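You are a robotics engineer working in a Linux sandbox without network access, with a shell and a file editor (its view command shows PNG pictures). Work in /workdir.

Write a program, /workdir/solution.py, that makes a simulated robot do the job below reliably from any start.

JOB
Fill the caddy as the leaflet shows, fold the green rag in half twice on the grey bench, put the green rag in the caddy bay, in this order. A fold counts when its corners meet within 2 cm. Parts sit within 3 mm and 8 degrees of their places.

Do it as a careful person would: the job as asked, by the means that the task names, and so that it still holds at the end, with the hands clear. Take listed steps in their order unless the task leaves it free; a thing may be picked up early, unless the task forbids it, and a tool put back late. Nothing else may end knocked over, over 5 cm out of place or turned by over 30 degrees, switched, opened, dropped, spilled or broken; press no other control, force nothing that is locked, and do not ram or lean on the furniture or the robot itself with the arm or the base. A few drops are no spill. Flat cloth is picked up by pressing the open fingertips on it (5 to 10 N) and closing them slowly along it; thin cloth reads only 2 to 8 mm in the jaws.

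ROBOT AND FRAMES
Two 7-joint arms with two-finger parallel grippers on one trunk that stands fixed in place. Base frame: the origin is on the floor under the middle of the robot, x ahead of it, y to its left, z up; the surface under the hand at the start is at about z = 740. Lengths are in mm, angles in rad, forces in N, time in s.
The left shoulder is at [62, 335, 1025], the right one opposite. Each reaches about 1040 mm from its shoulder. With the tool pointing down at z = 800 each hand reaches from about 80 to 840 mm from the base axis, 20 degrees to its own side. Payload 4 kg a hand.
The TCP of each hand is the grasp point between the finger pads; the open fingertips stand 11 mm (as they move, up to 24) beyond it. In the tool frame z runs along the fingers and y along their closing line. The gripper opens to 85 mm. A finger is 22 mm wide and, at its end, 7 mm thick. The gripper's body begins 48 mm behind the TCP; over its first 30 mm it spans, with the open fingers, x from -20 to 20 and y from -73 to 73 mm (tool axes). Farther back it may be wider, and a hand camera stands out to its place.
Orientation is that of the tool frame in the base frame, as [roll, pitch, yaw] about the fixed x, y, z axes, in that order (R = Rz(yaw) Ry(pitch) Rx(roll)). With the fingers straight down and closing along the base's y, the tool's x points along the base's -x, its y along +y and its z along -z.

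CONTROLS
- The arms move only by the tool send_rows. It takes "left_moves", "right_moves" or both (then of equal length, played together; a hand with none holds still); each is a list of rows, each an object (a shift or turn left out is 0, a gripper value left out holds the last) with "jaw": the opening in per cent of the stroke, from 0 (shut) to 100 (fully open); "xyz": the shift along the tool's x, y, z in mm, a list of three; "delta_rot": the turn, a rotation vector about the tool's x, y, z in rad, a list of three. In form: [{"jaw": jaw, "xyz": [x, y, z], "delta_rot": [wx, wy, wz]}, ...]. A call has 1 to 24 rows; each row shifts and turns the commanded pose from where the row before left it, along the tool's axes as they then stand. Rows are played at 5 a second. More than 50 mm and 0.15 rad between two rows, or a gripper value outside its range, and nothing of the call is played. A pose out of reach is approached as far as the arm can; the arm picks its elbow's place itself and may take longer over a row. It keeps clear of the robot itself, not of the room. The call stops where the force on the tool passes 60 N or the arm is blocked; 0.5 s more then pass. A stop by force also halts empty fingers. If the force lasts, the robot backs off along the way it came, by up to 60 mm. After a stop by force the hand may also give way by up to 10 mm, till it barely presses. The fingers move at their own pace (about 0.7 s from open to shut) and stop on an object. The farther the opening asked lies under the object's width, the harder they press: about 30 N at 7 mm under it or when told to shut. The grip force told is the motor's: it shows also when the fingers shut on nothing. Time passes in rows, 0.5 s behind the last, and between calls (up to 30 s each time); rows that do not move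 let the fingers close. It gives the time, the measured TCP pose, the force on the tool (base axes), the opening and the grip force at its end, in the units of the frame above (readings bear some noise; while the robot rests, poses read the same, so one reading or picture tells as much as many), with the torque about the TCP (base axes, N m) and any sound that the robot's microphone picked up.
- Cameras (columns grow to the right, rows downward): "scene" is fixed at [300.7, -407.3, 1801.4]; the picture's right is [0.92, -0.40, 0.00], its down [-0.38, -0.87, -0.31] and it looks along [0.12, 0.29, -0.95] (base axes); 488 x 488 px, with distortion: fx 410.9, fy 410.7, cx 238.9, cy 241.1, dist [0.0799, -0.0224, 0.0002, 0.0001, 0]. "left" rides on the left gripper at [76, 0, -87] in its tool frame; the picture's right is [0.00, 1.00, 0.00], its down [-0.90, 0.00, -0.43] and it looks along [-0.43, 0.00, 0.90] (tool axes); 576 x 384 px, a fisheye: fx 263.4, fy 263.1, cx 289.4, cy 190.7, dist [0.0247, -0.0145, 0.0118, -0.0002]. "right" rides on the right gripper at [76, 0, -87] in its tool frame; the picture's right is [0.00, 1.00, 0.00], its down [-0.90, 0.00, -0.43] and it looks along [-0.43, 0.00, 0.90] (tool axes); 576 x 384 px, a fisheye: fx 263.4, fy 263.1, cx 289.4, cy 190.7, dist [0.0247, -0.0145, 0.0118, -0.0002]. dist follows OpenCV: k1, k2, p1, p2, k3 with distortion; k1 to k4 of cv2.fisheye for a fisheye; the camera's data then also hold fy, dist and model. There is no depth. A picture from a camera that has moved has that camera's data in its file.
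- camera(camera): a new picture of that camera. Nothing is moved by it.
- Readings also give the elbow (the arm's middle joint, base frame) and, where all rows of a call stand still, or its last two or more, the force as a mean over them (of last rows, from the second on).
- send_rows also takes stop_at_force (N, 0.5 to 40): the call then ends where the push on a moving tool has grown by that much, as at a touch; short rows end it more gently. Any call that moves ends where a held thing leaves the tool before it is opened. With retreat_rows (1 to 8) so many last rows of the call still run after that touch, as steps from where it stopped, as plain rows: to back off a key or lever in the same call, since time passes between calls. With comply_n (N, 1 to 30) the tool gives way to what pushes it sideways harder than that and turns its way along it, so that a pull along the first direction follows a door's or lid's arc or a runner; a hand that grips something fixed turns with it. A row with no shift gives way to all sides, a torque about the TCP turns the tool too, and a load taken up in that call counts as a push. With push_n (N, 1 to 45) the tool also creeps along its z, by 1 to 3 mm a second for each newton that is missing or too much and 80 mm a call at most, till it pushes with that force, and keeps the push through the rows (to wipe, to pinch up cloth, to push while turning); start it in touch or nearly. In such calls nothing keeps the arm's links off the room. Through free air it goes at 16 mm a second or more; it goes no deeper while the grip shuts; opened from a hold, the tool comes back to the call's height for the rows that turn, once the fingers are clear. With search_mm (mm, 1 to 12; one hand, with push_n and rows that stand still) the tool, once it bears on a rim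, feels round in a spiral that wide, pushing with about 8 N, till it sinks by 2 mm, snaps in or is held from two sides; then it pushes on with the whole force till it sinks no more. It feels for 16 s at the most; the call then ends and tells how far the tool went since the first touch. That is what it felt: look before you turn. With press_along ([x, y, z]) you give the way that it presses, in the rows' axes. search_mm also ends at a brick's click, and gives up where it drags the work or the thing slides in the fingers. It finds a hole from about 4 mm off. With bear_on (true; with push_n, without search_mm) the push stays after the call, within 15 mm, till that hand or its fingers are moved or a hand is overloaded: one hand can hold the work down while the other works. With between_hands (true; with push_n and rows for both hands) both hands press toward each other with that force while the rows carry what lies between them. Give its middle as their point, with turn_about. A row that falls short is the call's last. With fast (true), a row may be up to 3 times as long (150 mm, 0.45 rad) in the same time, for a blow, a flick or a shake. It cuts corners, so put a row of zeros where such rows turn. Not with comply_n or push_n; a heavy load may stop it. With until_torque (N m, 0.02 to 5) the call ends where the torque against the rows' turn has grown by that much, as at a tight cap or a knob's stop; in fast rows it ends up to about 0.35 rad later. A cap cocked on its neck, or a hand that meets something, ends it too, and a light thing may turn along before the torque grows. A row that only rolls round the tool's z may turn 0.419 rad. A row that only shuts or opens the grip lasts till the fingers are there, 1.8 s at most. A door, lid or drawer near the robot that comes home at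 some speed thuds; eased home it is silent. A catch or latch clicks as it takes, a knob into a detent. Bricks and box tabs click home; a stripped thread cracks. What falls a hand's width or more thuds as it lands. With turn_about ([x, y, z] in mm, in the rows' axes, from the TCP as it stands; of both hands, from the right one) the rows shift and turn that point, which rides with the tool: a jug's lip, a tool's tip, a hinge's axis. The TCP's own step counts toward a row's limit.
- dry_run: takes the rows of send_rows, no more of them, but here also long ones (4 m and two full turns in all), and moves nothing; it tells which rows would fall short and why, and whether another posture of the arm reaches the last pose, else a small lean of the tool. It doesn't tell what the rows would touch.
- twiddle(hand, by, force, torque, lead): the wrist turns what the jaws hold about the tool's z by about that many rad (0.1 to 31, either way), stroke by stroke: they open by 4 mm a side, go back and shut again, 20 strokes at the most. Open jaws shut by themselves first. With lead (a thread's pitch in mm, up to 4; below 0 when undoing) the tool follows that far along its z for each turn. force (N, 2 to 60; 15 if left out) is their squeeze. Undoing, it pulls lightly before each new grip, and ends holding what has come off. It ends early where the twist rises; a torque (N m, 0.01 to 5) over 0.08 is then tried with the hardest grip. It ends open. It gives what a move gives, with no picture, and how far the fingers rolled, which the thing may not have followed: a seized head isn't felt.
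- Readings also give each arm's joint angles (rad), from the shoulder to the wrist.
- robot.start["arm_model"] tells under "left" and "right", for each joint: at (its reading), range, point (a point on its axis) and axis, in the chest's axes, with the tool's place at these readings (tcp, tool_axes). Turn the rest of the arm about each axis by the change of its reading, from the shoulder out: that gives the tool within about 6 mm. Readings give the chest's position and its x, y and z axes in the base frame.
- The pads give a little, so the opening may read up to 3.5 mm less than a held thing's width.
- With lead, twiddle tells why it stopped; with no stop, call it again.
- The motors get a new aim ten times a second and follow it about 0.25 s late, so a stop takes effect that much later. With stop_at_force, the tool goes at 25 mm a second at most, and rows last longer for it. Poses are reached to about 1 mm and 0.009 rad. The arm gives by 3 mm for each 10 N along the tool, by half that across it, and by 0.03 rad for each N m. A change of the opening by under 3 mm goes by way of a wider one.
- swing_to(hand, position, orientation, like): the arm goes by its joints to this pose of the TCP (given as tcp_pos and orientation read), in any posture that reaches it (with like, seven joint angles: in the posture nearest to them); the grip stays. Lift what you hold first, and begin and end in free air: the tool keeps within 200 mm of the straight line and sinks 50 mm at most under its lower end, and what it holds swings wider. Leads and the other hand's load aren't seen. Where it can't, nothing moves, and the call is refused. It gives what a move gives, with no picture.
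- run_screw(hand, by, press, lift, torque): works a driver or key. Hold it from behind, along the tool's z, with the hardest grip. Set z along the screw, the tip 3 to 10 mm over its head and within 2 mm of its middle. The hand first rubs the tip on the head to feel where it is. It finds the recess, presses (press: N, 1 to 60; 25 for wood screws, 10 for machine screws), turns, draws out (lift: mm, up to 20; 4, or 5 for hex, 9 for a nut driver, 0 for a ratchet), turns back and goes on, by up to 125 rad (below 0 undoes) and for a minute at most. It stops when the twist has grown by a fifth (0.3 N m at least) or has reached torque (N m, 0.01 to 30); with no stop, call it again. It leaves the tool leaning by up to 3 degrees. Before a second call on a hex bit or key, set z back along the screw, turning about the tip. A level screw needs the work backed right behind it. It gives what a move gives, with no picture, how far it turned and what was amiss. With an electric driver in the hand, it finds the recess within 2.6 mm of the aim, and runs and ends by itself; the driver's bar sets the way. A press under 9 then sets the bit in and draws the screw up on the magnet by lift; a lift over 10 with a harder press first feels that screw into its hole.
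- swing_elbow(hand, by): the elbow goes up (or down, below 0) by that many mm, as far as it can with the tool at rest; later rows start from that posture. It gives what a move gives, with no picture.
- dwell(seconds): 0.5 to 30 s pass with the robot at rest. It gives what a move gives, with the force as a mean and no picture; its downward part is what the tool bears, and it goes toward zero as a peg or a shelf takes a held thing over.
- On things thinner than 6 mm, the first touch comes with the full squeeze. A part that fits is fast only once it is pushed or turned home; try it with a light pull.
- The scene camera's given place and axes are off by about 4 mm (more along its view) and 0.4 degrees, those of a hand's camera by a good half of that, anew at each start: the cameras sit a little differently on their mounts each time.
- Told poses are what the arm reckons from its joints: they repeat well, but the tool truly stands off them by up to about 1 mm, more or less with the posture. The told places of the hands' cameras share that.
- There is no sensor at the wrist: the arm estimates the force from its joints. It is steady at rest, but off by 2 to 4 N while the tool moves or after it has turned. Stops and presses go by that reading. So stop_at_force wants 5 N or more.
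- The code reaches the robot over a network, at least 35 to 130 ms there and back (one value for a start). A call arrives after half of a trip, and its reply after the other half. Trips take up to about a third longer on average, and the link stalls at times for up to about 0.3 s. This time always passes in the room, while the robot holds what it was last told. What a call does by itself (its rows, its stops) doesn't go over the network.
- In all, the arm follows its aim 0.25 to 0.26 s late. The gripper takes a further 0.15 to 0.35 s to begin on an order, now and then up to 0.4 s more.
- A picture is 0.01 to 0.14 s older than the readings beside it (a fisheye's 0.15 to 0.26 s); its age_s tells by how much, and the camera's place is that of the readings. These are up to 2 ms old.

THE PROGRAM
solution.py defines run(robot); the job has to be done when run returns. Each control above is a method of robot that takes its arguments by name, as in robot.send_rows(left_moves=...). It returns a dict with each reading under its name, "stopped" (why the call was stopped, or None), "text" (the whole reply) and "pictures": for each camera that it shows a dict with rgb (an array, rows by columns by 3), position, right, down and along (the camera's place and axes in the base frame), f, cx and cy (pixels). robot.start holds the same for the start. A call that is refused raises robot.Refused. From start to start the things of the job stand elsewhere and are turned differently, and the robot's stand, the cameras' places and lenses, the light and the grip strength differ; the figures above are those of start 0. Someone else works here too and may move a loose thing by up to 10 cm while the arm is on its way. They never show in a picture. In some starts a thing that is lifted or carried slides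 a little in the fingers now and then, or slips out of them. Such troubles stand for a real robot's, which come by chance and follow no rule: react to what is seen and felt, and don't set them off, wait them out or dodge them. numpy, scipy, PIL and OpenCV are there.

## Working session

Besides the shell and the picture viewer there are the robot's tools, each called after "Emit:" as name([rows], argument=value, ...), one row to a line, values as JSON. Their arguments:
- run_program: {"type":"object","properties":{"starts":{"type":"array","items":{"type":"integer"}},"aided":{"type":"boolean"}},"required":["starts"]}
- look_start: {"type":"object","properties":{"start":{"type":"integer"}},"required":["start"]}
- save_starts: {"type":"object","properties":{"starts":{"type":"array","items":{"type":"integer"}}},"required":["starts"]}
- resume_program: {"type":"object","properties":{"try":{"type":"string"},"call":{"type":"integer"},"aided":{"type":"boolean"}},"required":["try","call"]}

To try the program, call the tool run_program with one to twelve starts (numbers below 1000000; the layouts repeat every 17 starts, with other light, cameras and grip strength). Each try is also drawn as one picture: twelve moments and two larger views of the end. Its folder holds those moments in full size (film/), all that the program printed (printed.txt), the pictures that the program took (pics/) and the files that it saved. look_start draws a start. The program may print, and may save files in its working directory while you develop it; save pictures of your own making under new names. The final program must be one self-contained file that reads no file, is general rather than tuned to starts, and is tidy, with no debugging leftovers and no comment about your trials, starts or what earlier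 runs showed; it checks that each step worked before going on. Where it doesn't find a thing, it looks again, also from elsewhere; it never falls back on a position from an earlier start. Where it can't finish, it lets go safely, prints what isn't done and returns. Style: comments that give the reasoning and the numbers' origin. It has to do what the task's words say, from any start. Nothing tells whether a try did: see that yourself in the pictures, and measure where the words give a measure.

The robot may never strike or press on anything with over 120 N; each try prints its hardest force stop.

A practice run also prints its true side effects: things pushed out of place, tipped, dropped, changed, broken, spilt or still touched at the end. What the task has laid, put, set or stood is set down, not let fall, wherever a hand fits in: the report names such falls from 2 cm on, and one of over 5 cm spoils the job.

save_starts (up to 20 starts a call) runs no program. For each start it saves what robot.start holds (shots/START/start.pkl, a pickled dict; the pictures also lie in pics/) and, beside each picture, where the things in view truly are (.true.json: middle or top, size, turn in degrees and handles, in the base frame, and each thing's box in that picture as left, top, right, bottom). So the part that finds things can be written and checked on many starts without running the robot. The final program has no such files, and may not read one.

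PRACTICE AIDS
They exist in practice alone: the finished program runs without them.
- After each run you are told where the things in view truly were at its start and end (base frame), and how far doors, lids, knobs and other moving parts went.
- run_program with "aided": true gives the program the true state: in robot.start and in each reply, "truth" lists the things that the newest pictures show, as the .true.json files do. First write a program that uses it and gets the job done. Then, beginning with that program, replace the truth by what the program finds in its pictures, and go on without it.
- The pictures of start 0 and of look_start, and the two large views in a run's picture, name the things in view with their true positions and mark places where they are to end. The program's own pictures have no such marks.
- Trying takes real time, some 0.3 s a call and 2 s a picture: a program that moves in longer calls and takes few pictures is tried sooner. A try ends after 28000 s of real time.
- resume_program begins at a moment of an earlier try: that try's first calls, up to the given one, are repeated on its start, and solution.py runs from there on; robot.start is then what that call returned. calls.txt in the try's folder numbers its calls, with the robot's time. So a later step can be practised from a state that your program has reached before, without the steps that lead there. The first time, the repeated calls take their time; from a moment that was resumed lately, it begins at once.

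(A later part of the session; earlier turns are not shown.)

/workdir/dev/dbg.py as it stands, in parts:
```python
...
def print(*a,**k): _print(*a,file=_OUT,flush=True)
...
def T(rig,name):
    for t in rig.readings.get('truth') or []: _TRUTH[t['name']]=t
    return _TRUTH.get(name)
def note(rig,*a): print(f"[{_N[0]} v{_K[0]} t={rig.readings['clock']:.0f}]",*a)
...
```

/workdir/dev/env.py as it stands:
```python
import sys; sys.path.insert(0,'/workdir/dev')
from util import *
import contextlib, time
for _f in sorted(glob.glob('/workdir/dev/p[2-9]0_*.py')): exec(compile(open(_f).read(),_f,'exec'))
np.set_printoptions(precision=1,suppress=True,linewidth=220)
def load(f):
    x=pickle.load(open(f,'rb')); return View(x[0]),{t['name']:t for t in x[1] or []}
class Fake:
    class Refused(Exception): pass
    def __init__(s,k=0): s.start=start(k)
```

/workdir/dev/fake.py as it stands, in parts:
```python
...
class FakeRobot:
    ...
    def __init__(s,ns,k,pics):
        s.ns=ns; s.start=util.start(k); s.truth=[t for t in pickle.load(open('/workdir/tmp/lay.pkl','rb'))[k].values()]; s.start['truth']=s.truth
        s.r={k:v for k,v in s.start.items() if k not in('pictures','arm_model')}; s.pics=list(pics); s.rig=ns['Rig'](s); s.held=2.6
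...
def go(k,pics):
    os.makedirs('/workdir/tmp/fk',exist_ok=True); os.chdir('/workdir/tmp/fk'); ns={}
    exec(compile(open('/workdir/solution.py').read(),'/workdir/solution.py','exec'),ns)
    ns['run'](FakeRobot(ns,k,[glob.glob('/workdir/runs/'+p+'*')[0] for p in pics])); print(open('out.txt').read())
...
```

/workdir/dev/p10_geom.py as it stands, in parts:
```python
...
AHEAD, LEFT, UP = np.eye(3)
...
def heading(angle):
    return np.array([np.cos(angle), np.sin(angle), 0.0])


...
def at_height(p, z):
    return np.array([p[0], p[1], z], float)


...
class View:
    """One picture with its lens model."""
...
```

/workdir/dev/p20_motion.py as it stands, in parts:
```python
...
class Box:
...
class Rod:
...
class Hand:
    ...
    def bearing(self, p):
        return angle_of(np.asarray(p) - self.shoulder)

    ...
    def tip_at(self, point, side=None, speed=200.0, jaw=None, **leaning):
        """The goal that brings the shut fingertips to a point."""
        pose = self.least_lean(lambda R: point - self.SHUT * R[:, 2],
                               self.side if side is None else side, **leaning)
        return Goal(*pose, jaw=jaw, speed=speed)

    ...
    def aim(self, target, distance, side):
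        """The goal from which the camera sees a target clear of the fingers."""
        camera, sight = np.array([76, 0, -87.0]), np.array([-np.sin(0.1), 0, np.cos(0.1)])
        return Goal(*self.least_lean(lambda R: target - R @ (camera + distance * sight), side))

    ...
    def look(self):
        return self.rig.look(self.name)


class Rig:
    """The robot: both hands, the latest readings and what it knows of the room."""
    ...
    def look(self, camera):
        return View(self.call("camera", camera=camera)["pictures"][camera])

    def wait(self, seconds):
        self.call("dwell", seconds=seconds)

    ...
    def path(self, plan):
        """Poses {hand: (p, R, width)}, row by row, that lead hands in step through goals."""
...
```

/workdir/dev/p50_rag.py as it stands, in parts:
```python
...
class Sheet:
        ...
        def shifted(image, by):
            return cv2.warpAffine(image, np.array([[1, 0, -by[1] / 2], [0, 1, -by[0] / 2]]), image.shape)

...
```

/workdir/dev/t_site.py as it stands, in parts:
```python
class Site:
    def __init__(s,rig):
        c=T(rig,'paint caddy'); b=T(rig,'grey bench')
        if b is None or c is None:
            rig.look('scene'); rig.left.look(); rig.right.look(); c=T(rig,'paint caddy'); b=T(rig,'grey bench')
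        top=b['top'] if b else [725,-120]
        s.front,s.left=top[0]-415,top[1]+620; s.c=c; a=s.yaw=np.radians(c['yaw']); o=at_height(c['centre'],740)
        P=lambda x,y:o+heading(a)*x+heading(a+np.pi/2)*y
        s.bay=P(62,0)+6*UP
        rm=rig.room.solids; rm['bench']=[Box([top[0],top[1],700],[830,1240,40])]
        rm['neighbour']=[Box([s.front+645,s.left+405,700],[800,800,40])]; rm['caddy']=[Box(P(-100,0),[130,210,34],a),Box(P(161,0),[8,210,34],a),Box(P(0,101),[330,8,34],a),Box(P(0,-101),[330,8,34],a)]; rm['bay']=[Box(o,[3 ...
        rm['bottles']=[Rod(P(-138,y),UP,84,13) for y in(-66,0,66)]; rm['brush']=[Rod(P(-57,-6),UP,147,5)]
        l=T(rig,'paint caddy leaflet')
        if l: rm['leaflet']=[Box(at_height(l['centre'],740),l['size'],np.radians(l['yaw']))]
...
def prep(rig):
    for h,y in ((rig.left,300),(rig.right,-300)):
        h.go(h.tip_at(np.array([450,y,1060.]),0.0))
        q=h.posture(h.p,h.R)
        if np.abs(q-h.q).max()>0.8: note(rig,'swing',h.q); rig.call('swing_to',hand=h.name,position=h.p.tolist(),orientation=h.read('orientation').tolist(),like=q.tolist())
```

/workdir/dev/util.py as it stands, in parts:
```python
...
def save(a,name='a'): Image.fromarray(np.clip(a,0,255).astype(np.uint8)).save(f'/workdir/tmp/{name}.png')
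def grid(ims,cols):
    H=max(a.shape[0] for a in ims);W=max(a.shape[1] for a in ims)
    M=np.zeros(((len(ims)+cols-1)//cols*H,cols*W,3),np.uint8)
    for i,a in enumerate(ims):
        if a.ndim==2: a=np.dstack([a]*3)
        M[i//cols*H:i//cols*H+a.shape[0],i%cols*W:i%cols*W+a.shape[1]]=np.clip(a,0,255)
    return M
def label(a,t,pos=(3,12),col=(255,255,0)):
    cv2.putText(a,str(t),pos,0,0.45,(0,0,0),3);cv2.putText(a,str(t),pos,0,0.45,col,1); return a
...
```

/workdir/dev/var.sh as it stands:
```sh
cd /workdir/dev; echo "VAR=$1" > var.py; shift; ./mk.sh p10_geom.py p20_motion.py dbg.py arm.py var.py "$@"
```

```bash
cd /workdir; python3 - <<'E'
import sys; sys.path.insert(0,'dev')
from env import *
ims=[]
for f in ['003_start0/cad0','003_start0/cad1','003_start0/cad2','005_start0/r7','005_start0/r9','005_start0/r12']:
    x=pickle.load(open(f'runs/{f}.pkl','rb'))
    print(type(x), len(x))
    p=x[0] if isinstance(x,tuple) else x
    v=View(p); print(v.pos, v.R[:,2]); ims.append(label(v.rgb.copy(),f))
save(grid(ims,2))
E
```

```text
<class 'tuple'> 3
[416.1  17.5 987.6] [ 0.4 -0.  -0.9]
<class 'tuple'> 3
[ 416.6 -132.3 1036.8] [ 0.4  0.  -0.9]
<class 'tuple'> 3
[ 386.  -334.3 1073.5] [ 0.4  0.  -0.9]
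<class 'tuple'> 2
[ 475.8 -499.9 1086.7] [-0.4 -0.  -0.9]
<class 'tuple'> 2
[ 550.1 -375.3 1086.1] [-0.  -0.4 -0.9]
<class 'tuple'> 2
[ 348.8 -524.5 1086.5] [ 0.   0.4 -0.9]
```

View /workdir/tmp/a.png

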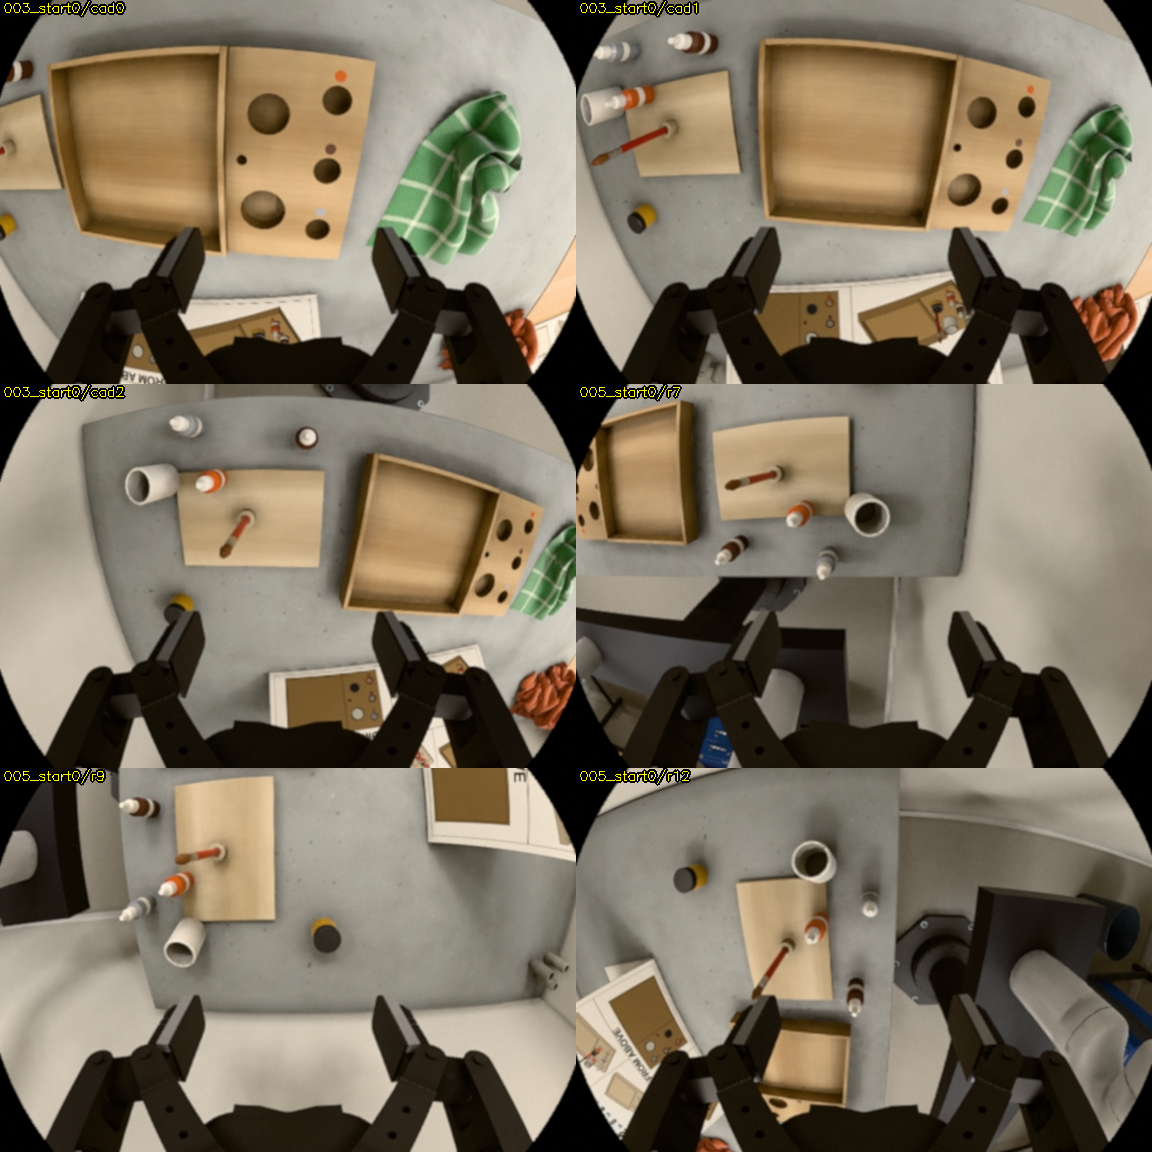

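```bash
cd /workdir; python3 - <<'E'
import sys; sys.path.insert(0,'dev')
from env import *
ims=[]
for k in (1,2,3,4):
    x=pickle.load(open(f'runs/003_start0/leaf{k}.pkl','rb'))
    v=View(x[0]); ims.append(v.rgb.copy())
save(grid(ims,2))
L=pickle.load(open('tmp/lay.pkl','rb'))
for k in range(17):
    t=L[k]; b=t.get('grey bench')
    print(k,'F',b and b['top'][0]-415,'R',b and b['top'][1]-620,'cad',t['paint caddy']['centre'][:2],t['paint caddy']['yaw'],' '.join(f"{n.split()[0][:3]}{[int(x) for x in t[n]['centre'][:2]]}{int(t[n]['foot_top_z'][0]-740)}"+(f"t{t[n]['tilt']}" if t[n]['tilt'] else '') for n in ['grey dropper bottle','brown dropper bottle','orange dropper bottle','yellow pigment jar','white rinsing cup','red stippling brush'] if n in t).replace(', ',','))
E
```

```text
0 F 310.0 R -640.0 cad [492.0, -81.0] -95.0 gre[343,-450]0 bro[363,-315]0 ora[410,-421]8 yel[598,-497]0 whi[408,-501]-1t13 red[460,-385]8
1 F 360.0 R -690.0 cad [553.0, -85.0] 72.0 gre[611,-415]0 bro[452,-418]8 ora[379,-378]0 yel[672,-418]0 whi[604,-330]0 red[487,-417]8
2 F 360.0 R -690.0 cad [552.0, 28.0] 104.0 gre[393,-495]0 bro[572,-271]0 ora[401,-385]0 yel[694,-500]0 whi[500,-225]0 red[510,-435]8
3 F 260.0 R -790.0 cad [438.0, -218.0] 102.0 gre[295,-559]0 bro[558,-640]0 ora[605,-649]0 yel[430,-565]8 whi[289,-496]0 red[438,-521]8
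4 F 210.0 R -640.0 cad [414.0, -33.0] 79.0 gre[543,-604]0 bro[418,-601]0 ora[464,-411]0 yel[254,-303]-7t90 whi[488,-343]0 red[358,-353]8
5 F None R None cad [495.0, -194.0] 78.0 gre[628,-422]0 bro[427,-538]0 ora[393,-491]0 yel[418,-622]0 whi[444,-706]0 red[572,-613]8
6 F 360.0 R -690.0 cad [551.0, -118.0] -97.0 gre[506,-519]8 bro[411,-411]0 ora[419,-465]0 yel[585,-365]8 whi[637,-498]0 red[519,-432]8
7 F 310.0 R -740.0 cad [503.0, -161.0] 74.0 gre[403,-435]0 bro[344,-604]0 ora[356,-534]0 yel[446,-609]0 whi[340,-421]0 red[507,-474]8
8 F 360.0 R -740.0 cad [525.0, -154.0] 66.0 gre[652,-538]0 bro[591,-543]0 ora[616,-393]0 yel[547,-405]8 whi[428,-530]-2t23 red[500,-488]8
9 F 310.0 R -740.0 cad [487.0, -159.0] 96.0 gre[615,-541]0 bro[588,-421]0 ora[662,-601]0 yel[367,-532]0 whi[345,-448]0 red[460,-485]8
10 F 260.0 R -840.0 cad [469.0, -215.0] -79.0 gre[296,-470]0 bro[538,-566]0 ora[382,-634]8 yel[440,-551]8 whi[345,-707]-1t13 red[416,-593]8
11 F 360.0 R -740.0 cad [535.0, -97.0] -99.0 gre[386,-511]0 bro[653,-518]0 ora[681,-437]0 yel[423,-411]0 whi[413,-589]0 red[537,-488]8
12 F 310.0 R -690.0 cad [489.0, -94.0] 72.0 gre[579,-421]-5t90 bro[427,-359]8 ora[444,-558]0 yel[354,-342]0 whi[654,-600]0 red[469,-410]8
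13 F 210.0 R -690.0 cad [386.0, -133.0] 111.0 gre[247,-416]0 bro[489,-397]0 ora[480,-621]0 yel[370,-505]8 whi[522,-494]0 red[350,-447]8
14 F 360.0 R -790.0 cad [512.0, -195.0] -91.0 gre[658,-603]0 bro[634,-731]0 ora[613,-446]0 yel[422,-461]0 whi[502,-713]0 red[510,-535]8
15 F 360.0 R -690.0 cad [530.0, -130.0] 178.0 gre[417,-558]0 bro[606,-607]0 ora[611,-354]0 yel[669,-472]0 whi[393,-398]0 red[510,-435]8
16 F 360.0 R -740.0 cad [547.0, -159.0] -97.0 gre[424,-454]0 bro[667,-427]0 ora[576,-569]8 yel[401,-384]0 whi[407,-533]0 red[525,-473]8
```

View /workdir/tmp/a.png

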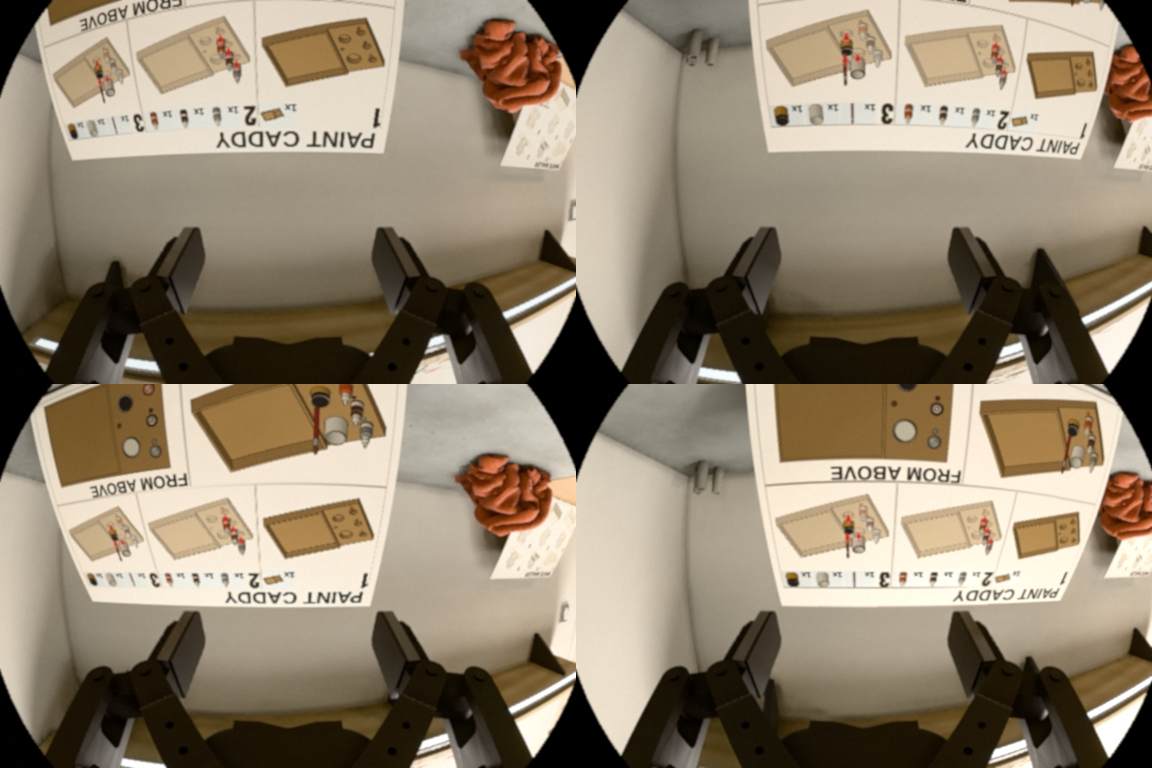

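```bash
cd /workdir/dev; cat > t_survey.py <<'E'
NAMES=['grey dropper bottle','brown dropper bottle','orange dropper bottle','red stippling brush','white rinsing cup','yellow pigment jar']
def run(robot):
    rig=Rig(robot); L,R=rig.hands
    def shot(h,target,d,side,tag,jaw=85):
        try:
            g=h.aim(np.array(target,float),d,side); g.jaw=jaw; h.go(g); rig.wait(0.5); h.look(); note(rig,tag)
        except Trouble as e: note(rig,'SKIP',tag,e)
    try:
        prep(rig); rig.wait(.5); L.look(); note(rig,'homeL'); R.look(); note(rig,'homeR'); rig.look('scene'); note(rig,'scene')
        site=Site(rig); F=site.front; W=site.left-1240; rm=rig.room.solids
        rm['wall']=[Box([700,W-50,0],[2000,100,2000])]; del rm['bottles'],rm['brush']
        for x,y in ((F+110,W+420),(F+110,W+180),(F+300,W+180),(F+300,W+420)): shot(R,[x,y,740],400,0.0,'survey')
        for n in NAMES:
            t=T(rig,n); rm[n]=[Rod(at_height(t['centre'],740),UP,t['foot_top_z'][1]-740,t['size'][0]/2)]
        for n in NAMES:
            c=np.array(T(rig,n)['centre']); b=R.bearing(c)
            for s in (-0.7,0.9): shot(R,at_height(c,780),270,b+s,'part '+n)
        c=T(rig,'paint caddy'); deck=at_height(c['centre'],760)-100*heading(site.yaw)
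        R.go(R.tip_at(np.array([450,-300,1000.])))
        for d,s in ((300,-1.5),(260,0),(220,1.5)): shot(R,deck,d,R.bearing(deck)+s,'caddyR')
        R.go(R.shifted(100*UP),R.tip_at(np.array([420,-420,1050.]),0.0))
        for d,s in ((300,-1.5),(260,0),(220,1.5)): shot(L,deck,d,L.bearing(deck)+s,'caddyL')
        shot(L,[F+150,site.left-100,740],300,0.0,'edge',60)
        shot(L,[max(F+35,330)+155,250,740],510,0.0,'rag',60)
        _pickle.dump(_TRUTH,open('truth.pkl','wb'))
    except Trouble as e: note(rig,'TROUBLE',e)
    except Exception: print(_tb.format_exc()[-900:])
E
./var.sh "[9]" t_site.py t_survey.py; cd ..; python3 dev/fake.py 4 003_start0/cad0 2>&1 | tail -30
```

```text
[6 v1 t=13] homeL
[7 v2 t=13] homeR
[8 v3 t=13] scene
[11 v4 t=15] survey
[14 v5 t=17] survey
[17 v6 t=19] survey
[20 v7 t=21] survey
[23 v8 t=24] part grey dropper bottle
[26 v9 t=27] part grey dropper bottle
[29 v10 t=30] part brown dropper bottle
[32 v11 t=34] part brown dropper bottle
[35 v12 t=38] part orange dropper bottle
[38 v13 t=42] part orange dropper bottle
[41 v14 t=45] part red stippling brush
[44 v15 t=49] part red stippling brush
[47 v16 t=53] part white rinsing cup
[50 v17 t=57] part white rinsing cup
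[53 v18 t=60] part yellow pigment jar
[56 v19 t=64] part yellow pigment jar
[60 v20 t=69] caddyR
[63 v21 t=72] caddyR
[66 v22 t=76] caddyR
[70 v23 t=85] caddyL
[73 v24 t=88] caddyL
[76 v25 t=92] caddyL
[79 v26 t=95] edge
[82 v27 t=98] rag
```

Emit:
run_program(starts=[17,18,19,20,21,22,23,24,25,26,27,28], aided=true)

```text
start 17: the program ran to its end; ended at 122 s after 82 calls; force stops 0; side effects: none; picture: runs/038_start17/film.png
truly, at the start (base frame, mm): paint caddy middle [492.0, -81.0, 757.0], turned -95.0 degrees; orange dropper bottle middle [410.0, -421.0, 787.0], turned -20.0 degrees; brown dropper bottle middle [363.0, -315.0, 779.0], turned 171.0 degrees; grey dropper bottle middle [343.0, -450.0, 779.0], turned -26.0 degrees; yellow pigment jar middle [598.0, -497.0, 761.0], turned -53.0 degrees; white rinsing cup middle [408.0, -501.0, 772.0], turned 14.0 degrees; red stippling brush middle [460.0, -385.0, 818.0], turned -90.0 degrees; green rag middle [520.0, 229.0, 759.0], its own corners [[514.0, 293.0, 763.0], [443.0, 257.0, 745.0], [611.0, 113.0, 741.0], [623.0, 260.0, 741.0]], 35% lying open; grey bench top [725.0, -20.0, 740.0], turned -90.0 degrees; caddy bay top [487.0, -143.0, 746.0], turned -95.0 degrees; bottle board middle [465.0, -385.0, 753.0], turned -90.0 degrees; paint caddy leaflet middle [811.0, -142.0, 873.0], turned -83.0 degrees
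truly, at the end (base frame, mm): paint caddy middle [492.0, -81.0, 757.0], turned -95.0 degrees; orange dropper bottle middle [410.0, -421.0, 787.0], turned -20.0 degrees; brown dropper bottle middle [363.0, -315.0, 779.0], turned 171.0 degrees; grey dropper bottle middle [343.0, -450.0, 779.0], turned -26.0 degrees; yellow pigment jar middle [598.0, -497.0, 761.0], turned -53.0 degrees; white rinsing cup middle [408.0, -501.0, 772.0], turned 14.0 degrees; red stippling brush middle [460.0, -385.0, 818.0], turned -90.0 degrees; green rag middle [520.0, 229.0, 759.0], its own corners [[514.0, 293.0, 763.0], [443.0, 257.0, 745.0], [611.0, 113.0, 741.0], [623.0, 260.0, 741.0]], 35% lying open; grey bench top [725.0, -20.0, 740.0], turned -90.0 degrees; caddy bay top [487.0, -143.0, 746.0], turned -95.0 degrees; bottle board middle [465.0, -385.0, 753.0], turned -90.0 degrees

start 18: the program ran to its end; ended at 122 s after 82 calls; force stops 0; side effects: none; picture: runs/038_start18/film.png
truly, at the start (base frame, mm): paint caddy middle [553.0, -85.0, 757.0], turned 72.0 degrees; orange dropper bottle middle [379.0, -378.0, 779.0], turned -81.0 degrees; brown dropper bottle middle [452.0, -418.0, 787.0], turned -132.0 degrees; grey dropper bottle middle [612.0, -415.0, 779.0], turned 62.0 degrees; yellow pigment jar middle [672.0, -417.0, 761.0], turned -35.0 degrees; white rinsing cup middle [604.0, -330.0, 768.0], turned 23.0 degrees; red stippling brush middle [487.0, -417.0, 818.0], turned -97.0 degrees; green rag middle [531.0, 203.0, 760.0], its own corners [[538.0, 252.0, 741.0], [454.0, 192.0, 741.0], [600.0, 253.0, 761.0], [632.0, 218.0, 741.0]], 21% lying open; grey bench top [775.0, -70.0, 740.0], turned -90.0 degrees; caddy bay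 top [572.0, -26.0, 746.0], turned 72.0 degrees; bottle board middle [492.0, -418.0, 753.0], turned -97.0 degrees
truly, at the end (base frame, mm): paint caddy middle [553.0, -85.0, 757.0], turned 72.0 degrees; orange dropper bottle middle [379.0, -378.0, 779.0], turned -81.0 degrees; brown dropper bottle middle [452.0, -418.0, 787.0], turned -132.0 degrees; grey dropper bottle middle [612.0, -415.0, 779.0], turned 62.0 degrees; yellow pigment jar middle [672.0, -417.0, 761.0], turned -35.0 degrees; white rinsing cup middle [604.0, -330.0, 768.0], turned 23.0 degrees; red stippling brush middle [487.0, -417.0, 818.0], turned -97.0 degrees; green rag middle [531.0, 203.0, 760.0], its own corners [[538.0, 252.0, 741.0], [454.0, 192.0, 741.0], [600.0, 253.0, 761.0], [632.0, 218.0, 741.0]], 21% lying open; grey bench top [775.0, -70.0, 740.0], turned -90.0 degrees; caddy bay top [572.0, -26.0, 746.0], turned 72.0 degrees; bottle board middle [492.0, -418.0, 753.0], turned -97.0 degrees

start 19: the program ran to its end; ended at 119 s after 82 calls; force stops 0; side effects: none; picture: runs/038_start19/film.png
truly, at the start (base frame, mm): paint caddy middle [552.0, 28.0, 757.0], turned 104.0 degrees; orange dropper bottle middle [401.0, -385.0, 779.0], turned -125.0 degrees; brown dropper bottle middle [572.0, -271.0, 779.0], turned 65.0 degrees; grey dropper bottle middle [393.0, -495.0, 779.0], turned -32.0 degrees; yellow pigment jar middle [694.0, -500.0, 761.0], turned -152.0 degrees; white rinsing cup middle [500.0, -225.0, 768.0], turned 129.0 degrees; red stippling brush middle [510.0, -435.0, 818.0], turned -90.0 degrees; green rag middle [517.0, 232.0, 771.0], its own corners [[542.0, 261.0, 741.0], [409.0, 226.0, 756.0], [480.0, 291.0, 765.0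], [637.0, 252.0, 741.0]], 21% lying open; grey bench top [775.0, -70.0, 740.0], turned -90.0 degrees; caddy bay top [538.0, 88.0, 746.0], turned 104.0 degrees; bottle board middle [515.0, -435.0, 753.0], turned -90.0 degrees
truly, at the end (base frame, mm): paint caddy middle [552.0, 28.0, 757.0], turned 104.0 degrees; orange dropper bottle middle [401.0, -385.0, 779.0], turned -125.0 degrees; brown dropper bottle middle [572.0, -271.0, 779.0], turned 65.0 degrees; grey dropper bottle middle [393.0, -495.0, 779.0], turned -32.0 degrees; yellow pigment jar middle [694.0, -500.0, 761.0], turned -152.0 degrees; white rinsing cup middle [500.0, -225.0, 768.0], turned 129.0 degrees; red stippling brush middle [510.0, -435.0, 818.0], turned -90.0 degrees; green rag middle [517.0, 232.0, 771.0], its own corners [[542.0, 261.0, 741.0], [409.0, 226.0, 756.0], [480.0, 291.0, 765.0], [637.0, 252.0, 741.0]], 21% lying open; grey bench top [775.0, -70.0, 740.0], turned -90.0 degrees; caddy bay top [538.0, 88.0, 746.0], turned 104.0 degrees; bottle board middle [515.0, -435.0, 753.0], turned -90.0 degrees

start 20: the program ran to its end; ended at 121 s after 82 calls; force stops 0; side effects: none; picture: runs/038_start20/film.png
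truly, at the start (base frame, mm): paint caddy middle [438.0, -218.0, 757.0], turned 102.0 degrees; orange dropper bottle middle [605.0, -649.0, 779.0], turned -97.0 degrees; brown dropper bottle middle [558.0, -640.0, 779.0], turned 130.0 degrees; grey dropper bottle middle [295.0, -559.0, 779.0], turned -57.0 degrees; yellow pigment jar middle [430.0, -565.0, 769.0], turned -8.0 degrees; white rinsing cup middle [289.0, -496.0, 768.0], turned 7.0 degrees; red stippling brush middle [438.0, -521.0, 818.0], turned -87.0 degrees; green rag middle [492.0, 45.0, 761.0], its own corners [[470.0, 107.0, 741.0], [407.0, 51.0, 743.0], [452.0, 25.0, 779.0], [575.0, 111.0, 741.0]], 24% lying open; grey bench top [675.0, -170.0, 740.0], turned -90.0 degrees; caddy bay top [425.0, -158.0, 746.0], turned 102.0 degrees; bottle board middle [443.0, -521.0, 753.0], turned -87.0 degrees; paint caddy leaflet middle [762.0, -254.0, 873.0], turned -90.0 degrees
truly, at the end (base frame, mm): paint caddy middle [438.0, -218.0, 757.0], turned 102.0 degrees; orange dropper bottle middle [605.0, -649.0, 779.0], turned -97.0 degrees; brown dropper bottle middle [558.0, -640.0, 779.0], turned 130.0 degrees; grey dropper bottle middle [295.0, -559.0, 779.0], turned -57.0 degrees; yellow pigment jar middle [430.0, -565.0, 769.0], turned -8.0 degrees; white rinsing cup middle [289.0, -496.0, 768.0], turned 7.0 degrees; red stippling brush middle [438.0, -521.0, 818.0], turned -87.0 degrees; green rag middle [492.0, 45.0, 761.0], its own corners [[470.0, 107.0, 741.0], [407.0, 51.0, 743.0], [452.0, 25.0, 779.0], [575.0, 111.0, 741.0]], 24% lying open; grey bench top [675.0, -170.0, 740.0], turned -90.0 degrees; caddy bay top [425.0, -158.0, 746.0], turned 102.0 degrees; bottle board middle [443.0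, -521.0, 753.0], turned -87.0 degrees

start 21: the program ran to its end; ended at 106 s after 70 calls; force stops 0; side effects: none; picture: runs/038_start21/film.png
truly, at the start (base frame, mm): paint caddy middle [414.0, -33.0, 757.0], turned 79.0 degrees; orange dropper bottle middle [464.0, -411.0, 779.0], turned 81.0 degrees; brown dropper bottle middle [418.0, -601.0, 779.0], turned -125.0 degrees; grey dropper bottle middle [543.0, -604.0, 779.0], turned 169.0 degrees; yellow pigment jar middle [254.0, -303.0, 758.0], turned 90.0 degrees; white rinsing cup middle [488.0, -343.0, 768.0], turned -117.0 degrees; red stippling brush middle [358.0, -353.0, 818.0], turned -87.0 degrees; green rag middle [429.0, 209.0, 768.0], its own corners [[410.0, 240.0, 741.0], [353.0, 148.0, 742.0], [389.0, 221.0, 813.0], [519.0, 241.0, 742.0]], 20% lying open; grey bench top [625.0, -20.0, 740.0], turned -90.0 degrees; caddy bay top [426.0, 28.0, 746.0], turned 79.0 degrees; paint caddy leaflet middle [701.0, -119.0, 873.0], turned -96.0 degrees; bottle board middle [363.0, -353.0, 753.0], turned -87.0 degrees
truly, at the end (base frame, mm): paint caddy middle [414.0, -33.0, 757.0], turned 79.0 degrees; orange dropper bottle middle [464.0, -411.0, 779.0], turned 81.0 degrees; brown dropper bottle middle [418.0, -601.0, 779.0], turned -125.0 degrees; grey dropper bottle middle [543.0, -604.0, 779.0], turned 169.0 degrees; yellow pigment jar middle [254.0, -303.0, 758.0], turned 90.0 degrees; white rinsing cup middle [488.0, -343.0, 768.0], turned -117.0 degrees; red stippling brush middle [358.0, -353.0, 818.0], turned -87.0 degrees; green rag middle [429.0, 209.0, 768.0], its own corners [[410.0, 240.0, 741.0], [353.0, 148.0, 742.0], [389.0, 221.0, 813.0],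 [519.0, 241.0, 742.0]], 20% lying open; grey bench top [625.0, -20.0, 740.0], turned -90.0 degrees; caddy bay top [426.0, 28.0, 746.0], turned 79.0 degrees; bottle board middle [363.0, -353.0, 753.0], turned -87.0 degrees

start 22: the program ran to its end; ended at 122 s after 82 calls; force stops 0; side effects: none; picture: runs/038_start22/film.png
truly, at the start (base frame, mm): paint caddy middle [495.0, -194.0, 757.0], turned 78.0 degrees; orange dropper bottle middle [393.0, -491.0, 779.0], turned -88.0 degrees; brown dropper bottle middle [427.0, -538.0, 779.0], turned -67.0 degrees; grey dropper bottle middle [628.0, -422.0, 779.0], turned 55.0 degrees; yellow pigment jar middle [418.0, -622.0, 761.0], turned 23.0 degrees; white rinsing cup middle [444.0, -706.0, 768.0], turned 161.0 degrees; red stippling brush middle [572.0, -613.0, 818.0], turned -90.0 degrees; green rag middle [534.0, 106.0, 768.0], its own corners [[560.0, 150.0, 744.0], [464.0, 121.0, 741.0], [493.0, 109.0, 788.0], [656.0, 127.0, 741.0]], 21% lying open; caddy bay top [508.0, -134.0, 746.0], turned 78.0 degrees; bottle board middle [577.0, -613.0, 753.0], turned -90.0 degrees
truly, at the end (base frame, mm): paint caddy middle [495.0, -194.0, 757.0], turned 78.0 degrees; orange dropper bottle middle [393.0, -491.0, 779.0], turned -88.0 degrees; brown dropper bottle middle [427.0, -538.0, 779.0], turned -67.0 degrees; grey dropper bottle middle [628.0, -422.0, 779.0], turned 55.0 degrees; yellow pigment jar middle [418.0, -622.0, 761.0], turned 23.0 degrees; white rinsing cup middle [444.0, -706.0, 768.0], turned 161.0 degrees; red stippling brush middle [572.0, -613.0, 818.0], turned -90.0 degrees; green rag middle [534.0, 106.0, 768.0], its own corners [[560.0, 150.0, 744.0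], [464.0, 121.0, 741.0], [493.0, 109.0, 788.0], [656.0, 127.0, 741.0]], 21% lying open; grey bench top [775.0, -170.0, 740.0], turned -90.0 degrees; caddy bay top [508.0, -134.0, 746.0], turned 78.0 degrees; bottle board middle [577.0, -613.0, 753.0], turned -90.0 degrees

start 23: the program ran to its end; ended at 121 s after 82 calls; force stops 0; side effects: none; picture: runs/038_start23/film.png
truly, at the start (base frame, mm): paint caddy middle [551.0, -118.0, 757.0], turned -97.0 degrees; orange dropper bottle middle [419.0, -465.0, 779.0], turned 145.0 degrees; brown dropper bottle middle [411.0, -411.0, 779.0], turned 22.0 degrees; grey dropper bottle middle [506.0, -519.0, 787.0], turned -104.0 degrees; yellow pigment jar middle [585.0, -365.0, 769.0], turned 100.0 degrees; white rinsing cup middle [637.0, -498.0, 768.0], turned -93.0 degrees; red stippling brush middle [519.0, -432.0, 818.0], turned -94.0 degrees; green rag middle [518.0, 212.0, 764.0], its own corners [[528.0, 263.0, 741.0], [433.0, 227.0, 743.0], [498.0, 241.0, 809.0], [627.0, 235.0, 741.0]], 24% lying open; grey bench top [775.0, -70.0, 740.0], turned -90.0 degrees; caddy bay top [543.0, -180.0, 746.0], turned -97.0 degrees; bottle board middle [524.0, -432.0, 753.0], turned -94.0 degrees; paint caddy leaflet middle [847.0, -185.0, 873.0], turned -100.0 degrees
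truly, at the end (base frame, mm): paint caddy middle [551.0, -118.0, 757.0], turned -97.0 degrees; orange dropper bottle middle [419.0, -465.0, 779.0], turned 145.0 degrees; brown dropper bottle middle [411.0, -411.0, 779.0], turned 22.0 degrees; grey dropper bottle middle [506.0, -519.0, 787.0], turned -104.0 degrees; yellow pigment jar middle [585.0, -365.0, 769.0], turned 100.0 degrees; white rinsing cup middle [637.0, -498.0, 768.0], turned -93.0 degrees; red stippling brush middle [519.0, -432.0, 818.0], turned -94.0 degrees; green rag middle [518.0, 212.0, 764.0], its own corners [[528.0, 263.0, 741.0], [433.0, 227.0, 743.0], [498.0, 241.0, 809.0], [627.0, 235.0, 741.0]], 24% lying open; grey bench top [775.0, -70.0, 740.0], turned -90.0 degrees; caddy bay top [543.0, -180.0, 746.0], turned -97.0 degrees; bottle board middle [524.0, -432.0, 753.0], turned -94.0 degrees

start 24: the program ran to its end; ended at 122 s after 82 calls; force stops 0; side effects: none; picture: runs/038_start24/film.png
truly, at the start (base frame, mm): paint caddy middle [503.0, -161.0, 757.0], turned 74.0 degrees; orange dropper bottle middle [356.0, -534.0, 779.0], turned 50.0 degrees; brown dropper bottle middle [344.0, -604.0, 779.0], turned 17.0 degrees; grey dropper bottle middle [403.0, -435.0, 779.0], turned -105.0 degrees; yellow pigment jar middle [446.0, -609.0, 761.0], turned 75.0 degrees; white rinsing cup middle [340.0, -421.0, 768.0], turned -22.0 degrees; red stippling brush middle [507.0, -474.0, 818.0], turned -86.0 degrees; green rag middle [503.0, 131.0, 761.0], its own corners [[513.0, 172.0, 741.0], [409.0, 126.0, 749.0], [466.0, 164.0, 791.0], [602.0, 200.0, 742.0]], 22% lying open; grey bench top [725.0, -120.0, 740.0], turned -90.0 degrees; caddy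 bay top [520.0, -102.0, 746.0], turned 74.0 degrees; bottle board middle [512.0, -474.0, 753.0], turned -86.0 degrees; paint caddy leaflet middle [818.0, -218.0, 873.0], turned -100.0 degrees
truly, at the end (base frame, mm): paint caddy middle [503.0, -161.0, 757.0], turned 74.0 degrees; orange dropper bottle middle [356.0, -534.0, 779.0], turned 50.0 degrees; brown dropper bottle middle [344.0, -604.0, 779.0], turned 17.0 degrees; grey dropper bottle middle [403.0, -435.0, 779.0], turned -105.0 degrees; yellow pigment jar middle [446.0, -609.0, 761.0], turned 75.0 degrees; white rinsing cup middle [340.0, -421.0, 768.0], turned -22.0 degrees; red stippling brush middle [507.0, -474.0, 818.0], turned -86.0 degrees; green rag middle [503.0, 131.0, 761.0], its own corners [[513.0, 172.0, 741.0], [409.0, 126.0, 749.0], [466.0, 164.0, 791.0], [602.0, 200.0, 742.0]], 22% lying open; grey bench top [725.0, -120.0, 740.0], turned -90.0 degrees; caddy bay top [520.0, -102.0, 746.0], turned 74.0 degrees; bottle board middle [512.0, -474.0, 753.0], turned -86.0 degrees

start 25: the program ran to its end; ended at 125 s after 82 calls; force stops 0; side effects: none; picture: runs/038_start25/film.png
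truly, at the start (base frame, mm): paint caddy middle [524.0, -154.0, 757.0], turned 66.0 degrees; orange dropper bottle middle [616.0, -393.0, 779.0], turned -40.0 degrees; brown dropper bottle middle [591.0, -543.0, 779.0], turned -94.0 degrees; grey dropper bottle middle [652.0, -539.0, 779.0], turned 78.0 degrees; yellow pigment jar middle [547.0, -405.0, 769.0], turned -11.0 degrees; white rinsing cup middle [428.0, -530.0, 774.0], turned 101.0 degrees; red stippling brush middle [499.0, -489.0, 818.0], turned -90.0 degrees; green rag middle [505.0, 169.0, 763.0], its own corners [[521.0, 202.0, 741.0], [424.0, 175.0, 741.0], [454.0, 184.0, 781.0], [629.0, 207.0, 741.0]], 20% lying open; grey bench top [775.0, -120.0, 740.0], turned -90.0 degrees; caddy bay top [550.0, -98.0, 746.0], turned 66.0 degrees; bottle board middle [504.0, -489.0, 753.0], turned -90.0 degrees
truly, at the end (base frame, mm): paint caddy middle [524.0, -154.0, 757.0], turned 66.0 degrees; orange dropper bottle middle [616.0, -393.0, 779.0], turned -40.0 degrees; brown dropper bottle middle [591.0, -543.0, 779.0], turned -94.0 degrees; grey dropper bottle middle [652.0, -539.0, 779.0], turned 78.0 degrees; yellow pigment jar middle [547.0, -405.0, 769.0], turned -11.0 degrees; white rinsing cup middle [428.0, -530.0, 774.0], turned 101.0 degrees; red stippling brush middle [499.0, -489.0, 818.0], turned -90.0 degrees; green rag middle [505.0, 169.0, 763.0], its own corners [[521.0, 202.0, 741.0], [424.0, 175.0, 741.0], [454.0, 184.0, 781.0], [629.0, 207.0, 741.0]], 20% lying open; grey bench top [775.0, -120.0, 740.0], turned -90.0 degrees; caddy bay top [550.0, -98.0, 746.0], turned 66.0 degrees; bottle board middle [504.0, -489.0, 753.0], turned -90.0 degrees

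start 26: the program ran to its end; ended at 129 s after 85 calls; force stops 0; side effects: none; picture: runs/038_start26/film.png
truly, at the start (base frame, mm): paint caddy middle [487.0, -159.0, 757.0], turned 96.0 degrees; orange dropper bottle middle [662.0, -601.0, 779.0], turned 110.0 degrees; brown dropper bottle middle [588.0, -422.0, 779.0], turned -178.0 degrees; grey dropper bottle middle [615.0, -541.0, 779.0], turned 129.0 degrees; yellow pigment jar middle [367.0, -532.0, 761.0], turned 3.0 degrees; white rinsing cup middle [344.0, -448.0, 768.0], turned -86.0 degrees; red stippling brush middle [460.0, -485.0, 818.0], turned -90.0 degrees; green rag middle [528.0, 107.0, 758.0], its own corners [[538.0, 132.0, 741.0], [416.0, 115.0, 741.0], [555.0, 15.0, 777.0], [631.0, 128.0, 741.0]], 34% lying open; caddy bay top [480.0, -97.0, 746.0], turned 96.0 degrees; bottle board middle [465.0, -485.0, 753.0], turned -90.0 degrees; paint caddy leaflet middle [739.0, -217.0, 873.0], turned -86.0 degrees
truly, at the end (base frame, mm): paint caddy middle [487.0, -159.0, 757.0], turned 96.0 degrees; orange dropper bottle middle [662.0, -601.0, 779.0], turned 110.0 degrees; brown dropper bottle middle [588.0, -422.0, 779.0], turned -178.0 degrees; grey dropper bottle middle [615.0, -541.0, 779.0], turned 129.0 degrees; yellow pigment jar middle [367.0, -532.0, 761.0], turned 3.0 degrees; white rinsing cup middle [344.0, -448.0, 768.0], turned -86.0 degrees; red stippling brush middle [460.0, -485.0, 818.0], turned -90.0 degrees; green rag middle [528.0, 107.0, 758.0], its own corners [[538.0, 132.0, 741.0], [416.0, 115.0, 741.0], [555.0, 15.0, 777.0], [631.0, 128.0, 741.0]], 34% lying open; caddy bay top [480.0, -97.0, 746.0], turned 96.0 degrees; bottle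 board middle [465.0, -485.0, 753.0], turned -90.0 degrees; paint caddy leaflet middle [739.0, -217.0, 873.0], turned -86.0 degrees

start 27: the program ran to its end; ended at 123 s after 82 calls; force stops 0; side effects: none; picture: runs/038_start27/film.png
truly, at the start (base frame, mm): paint caddy middle [469.0, -215.0, 757.0], turned -79.0 degrees; orange dropper bottle middle [382.0, -634.0, 787.0], turned -115.0 degrees; brown dropper bottle middle [538.0, -566.0, 779.0], turned 158.0 degrees; grey dropper bottle middle [296.0, -470.0, 779.0], turned 39.0 degrees; yellow pigment jar middle [440.0, -551.0, 769.0], turned 130.0 degrees; white rinsing cup middle [345.0, -707.0, 772.0], turned -6.0 degrees; red stippling brush middle [416.0, -593.0, 818.0], turned -93.0 degrees; green rag middle [450.0, 39.0, 764.0], its own corners [[456.0, 72.0, 741.0], [363.0, 25.0, 741.0], [389.0, 52.0, 790.0], [538.0, 79.0, 741.0]], 19% lying open; grey bench top [675.0, -220.0, 740.0], turned -90.0 degrees; caddy bay top [481.0, -276.0, 746.0], turned -79.0 degrees; bottle board middle [421.0, -594.0, 753.0], turned -93.0 degrees; paint caddy leaflet middle [762.0, -332.0, 873.0], turned -86.0 degrees
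truly, at the end (base frame, mm): paint caddy middle [469.0, -215.0, 757.0], turned -79.0 degrees; orange dropper bottle middle [382.0, -634.0, 787.0], turned -115.0 degrees; brown dropper bottle middle [538.0, -566.0, 779.0], turned 158.0 degrees; grey dropper bottle middle [296.0, -470.0, 779.0], turned 39.0 degrees; yellow pigment jar middle [440.0, -551.0, 769.0], turned 130.0 degrees; white rinsing cup middle [345.0, -707.0, 772.0], turned -6.0 degrees; red stippling brush middle [416.0, -593.0, 818.0], turned -93.0 degrees; green rag middle [450.0, 39.0, 764.0], its own corners [[456.0, 72.0, 741.0], [363.0, 25.0, 741.0], [389.0, 52.0, 790.0], [538.0, 79.0, 741.0]], 19% lying open; grey bench top [675.0, -220.0, 740.0], turned -90.0 degrees; caddy bay top [481.0, -276.0, 746.0], turned -79.0 degrees; bottle board middle [421.0, -594.0, 753.0], turned -93.0 degrees; paint caddy leaflet middle [762.0, -332.0, 873.0], turned -86.0 degrees

start 28: the program ran to its end; ended at 122 s after 83 calls; force stops 0; side effects: none; picture: runs/038_start28/film.png
truly, at the start (base frame, mm): paint caddy middle [535.0, -97.0, 757.0], turned -99.0 degrees; orange dropper bottle middle [681.0, -437.0, 779.0], turned 11.0 degrees; brown dropper bottle middle [653.0, -518.0, 779.0], turned 106.0 degrees; grey dropper bottle middle [386.0, -511.0, 779.0], turned 7.0 degrees; yellow pigment jar middle [423.0, -411.0, 761.0], turned 65.0 degrees; white rinsing cup middle [413.0, -589.0, 768.0], turned 54.0 degrees; red stippling brush middle [537.0, -488.0, 818.0], turned -87.0 degrees; green rag middle [552.0, 155.0, 762.0], its own corners [[527.0, 211.0, 759.0], [487.0, 166.0, 741.0], [561.0, 141.0, 794.0], [658.0, 171.0, 741.0]], 24% lying open; caddy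 bay top [525.0, -158.0, 746.0], turned -99.0 degrees; bottle board middle [542.0, -488.0, 753.0], turned -87.0 degrees
truly, at the end (base frame, mm): paint caddy middle [535.0, -97.0, 757.0], turned -99.0 degrees; orange dropper bottle middle [681.0, -437.0, 779.0], turned 11.0 degrees; brown dropper bottle middle [653.0, -518.0, 779.0], turned 106.0 degrees; grey dropper bottle middle [386.0, -511.0, 779.0], turned 7.0 degrees; yellow pigment jar middle [423.0, -411.0, 761.0], turned 65.0 degrees; white rinsing cup middle [413.0, -589.0, 768.0], turned 54.0 degrees; red stippling brush middle [537.0, -488.0, 818.0], turned -87.0 degrees; green rag middle [552.0, 155.0, 762.0], its own corners [[527.0, 211.0, 759.0], [487.0, 166.0, 741.0], [561.0, 141.0, 794.0], [658.0, 171.0, 741.0]], 24% lying open; grey bench top [775.0, -120.0, 740.0], turned -90.0 degrees; caddy bay top [525.0, -158.0, 746.0], turned -99.0 degrees; bottle board middle [542.0, -488.0, 753.0], turned -87.0 degrees
```

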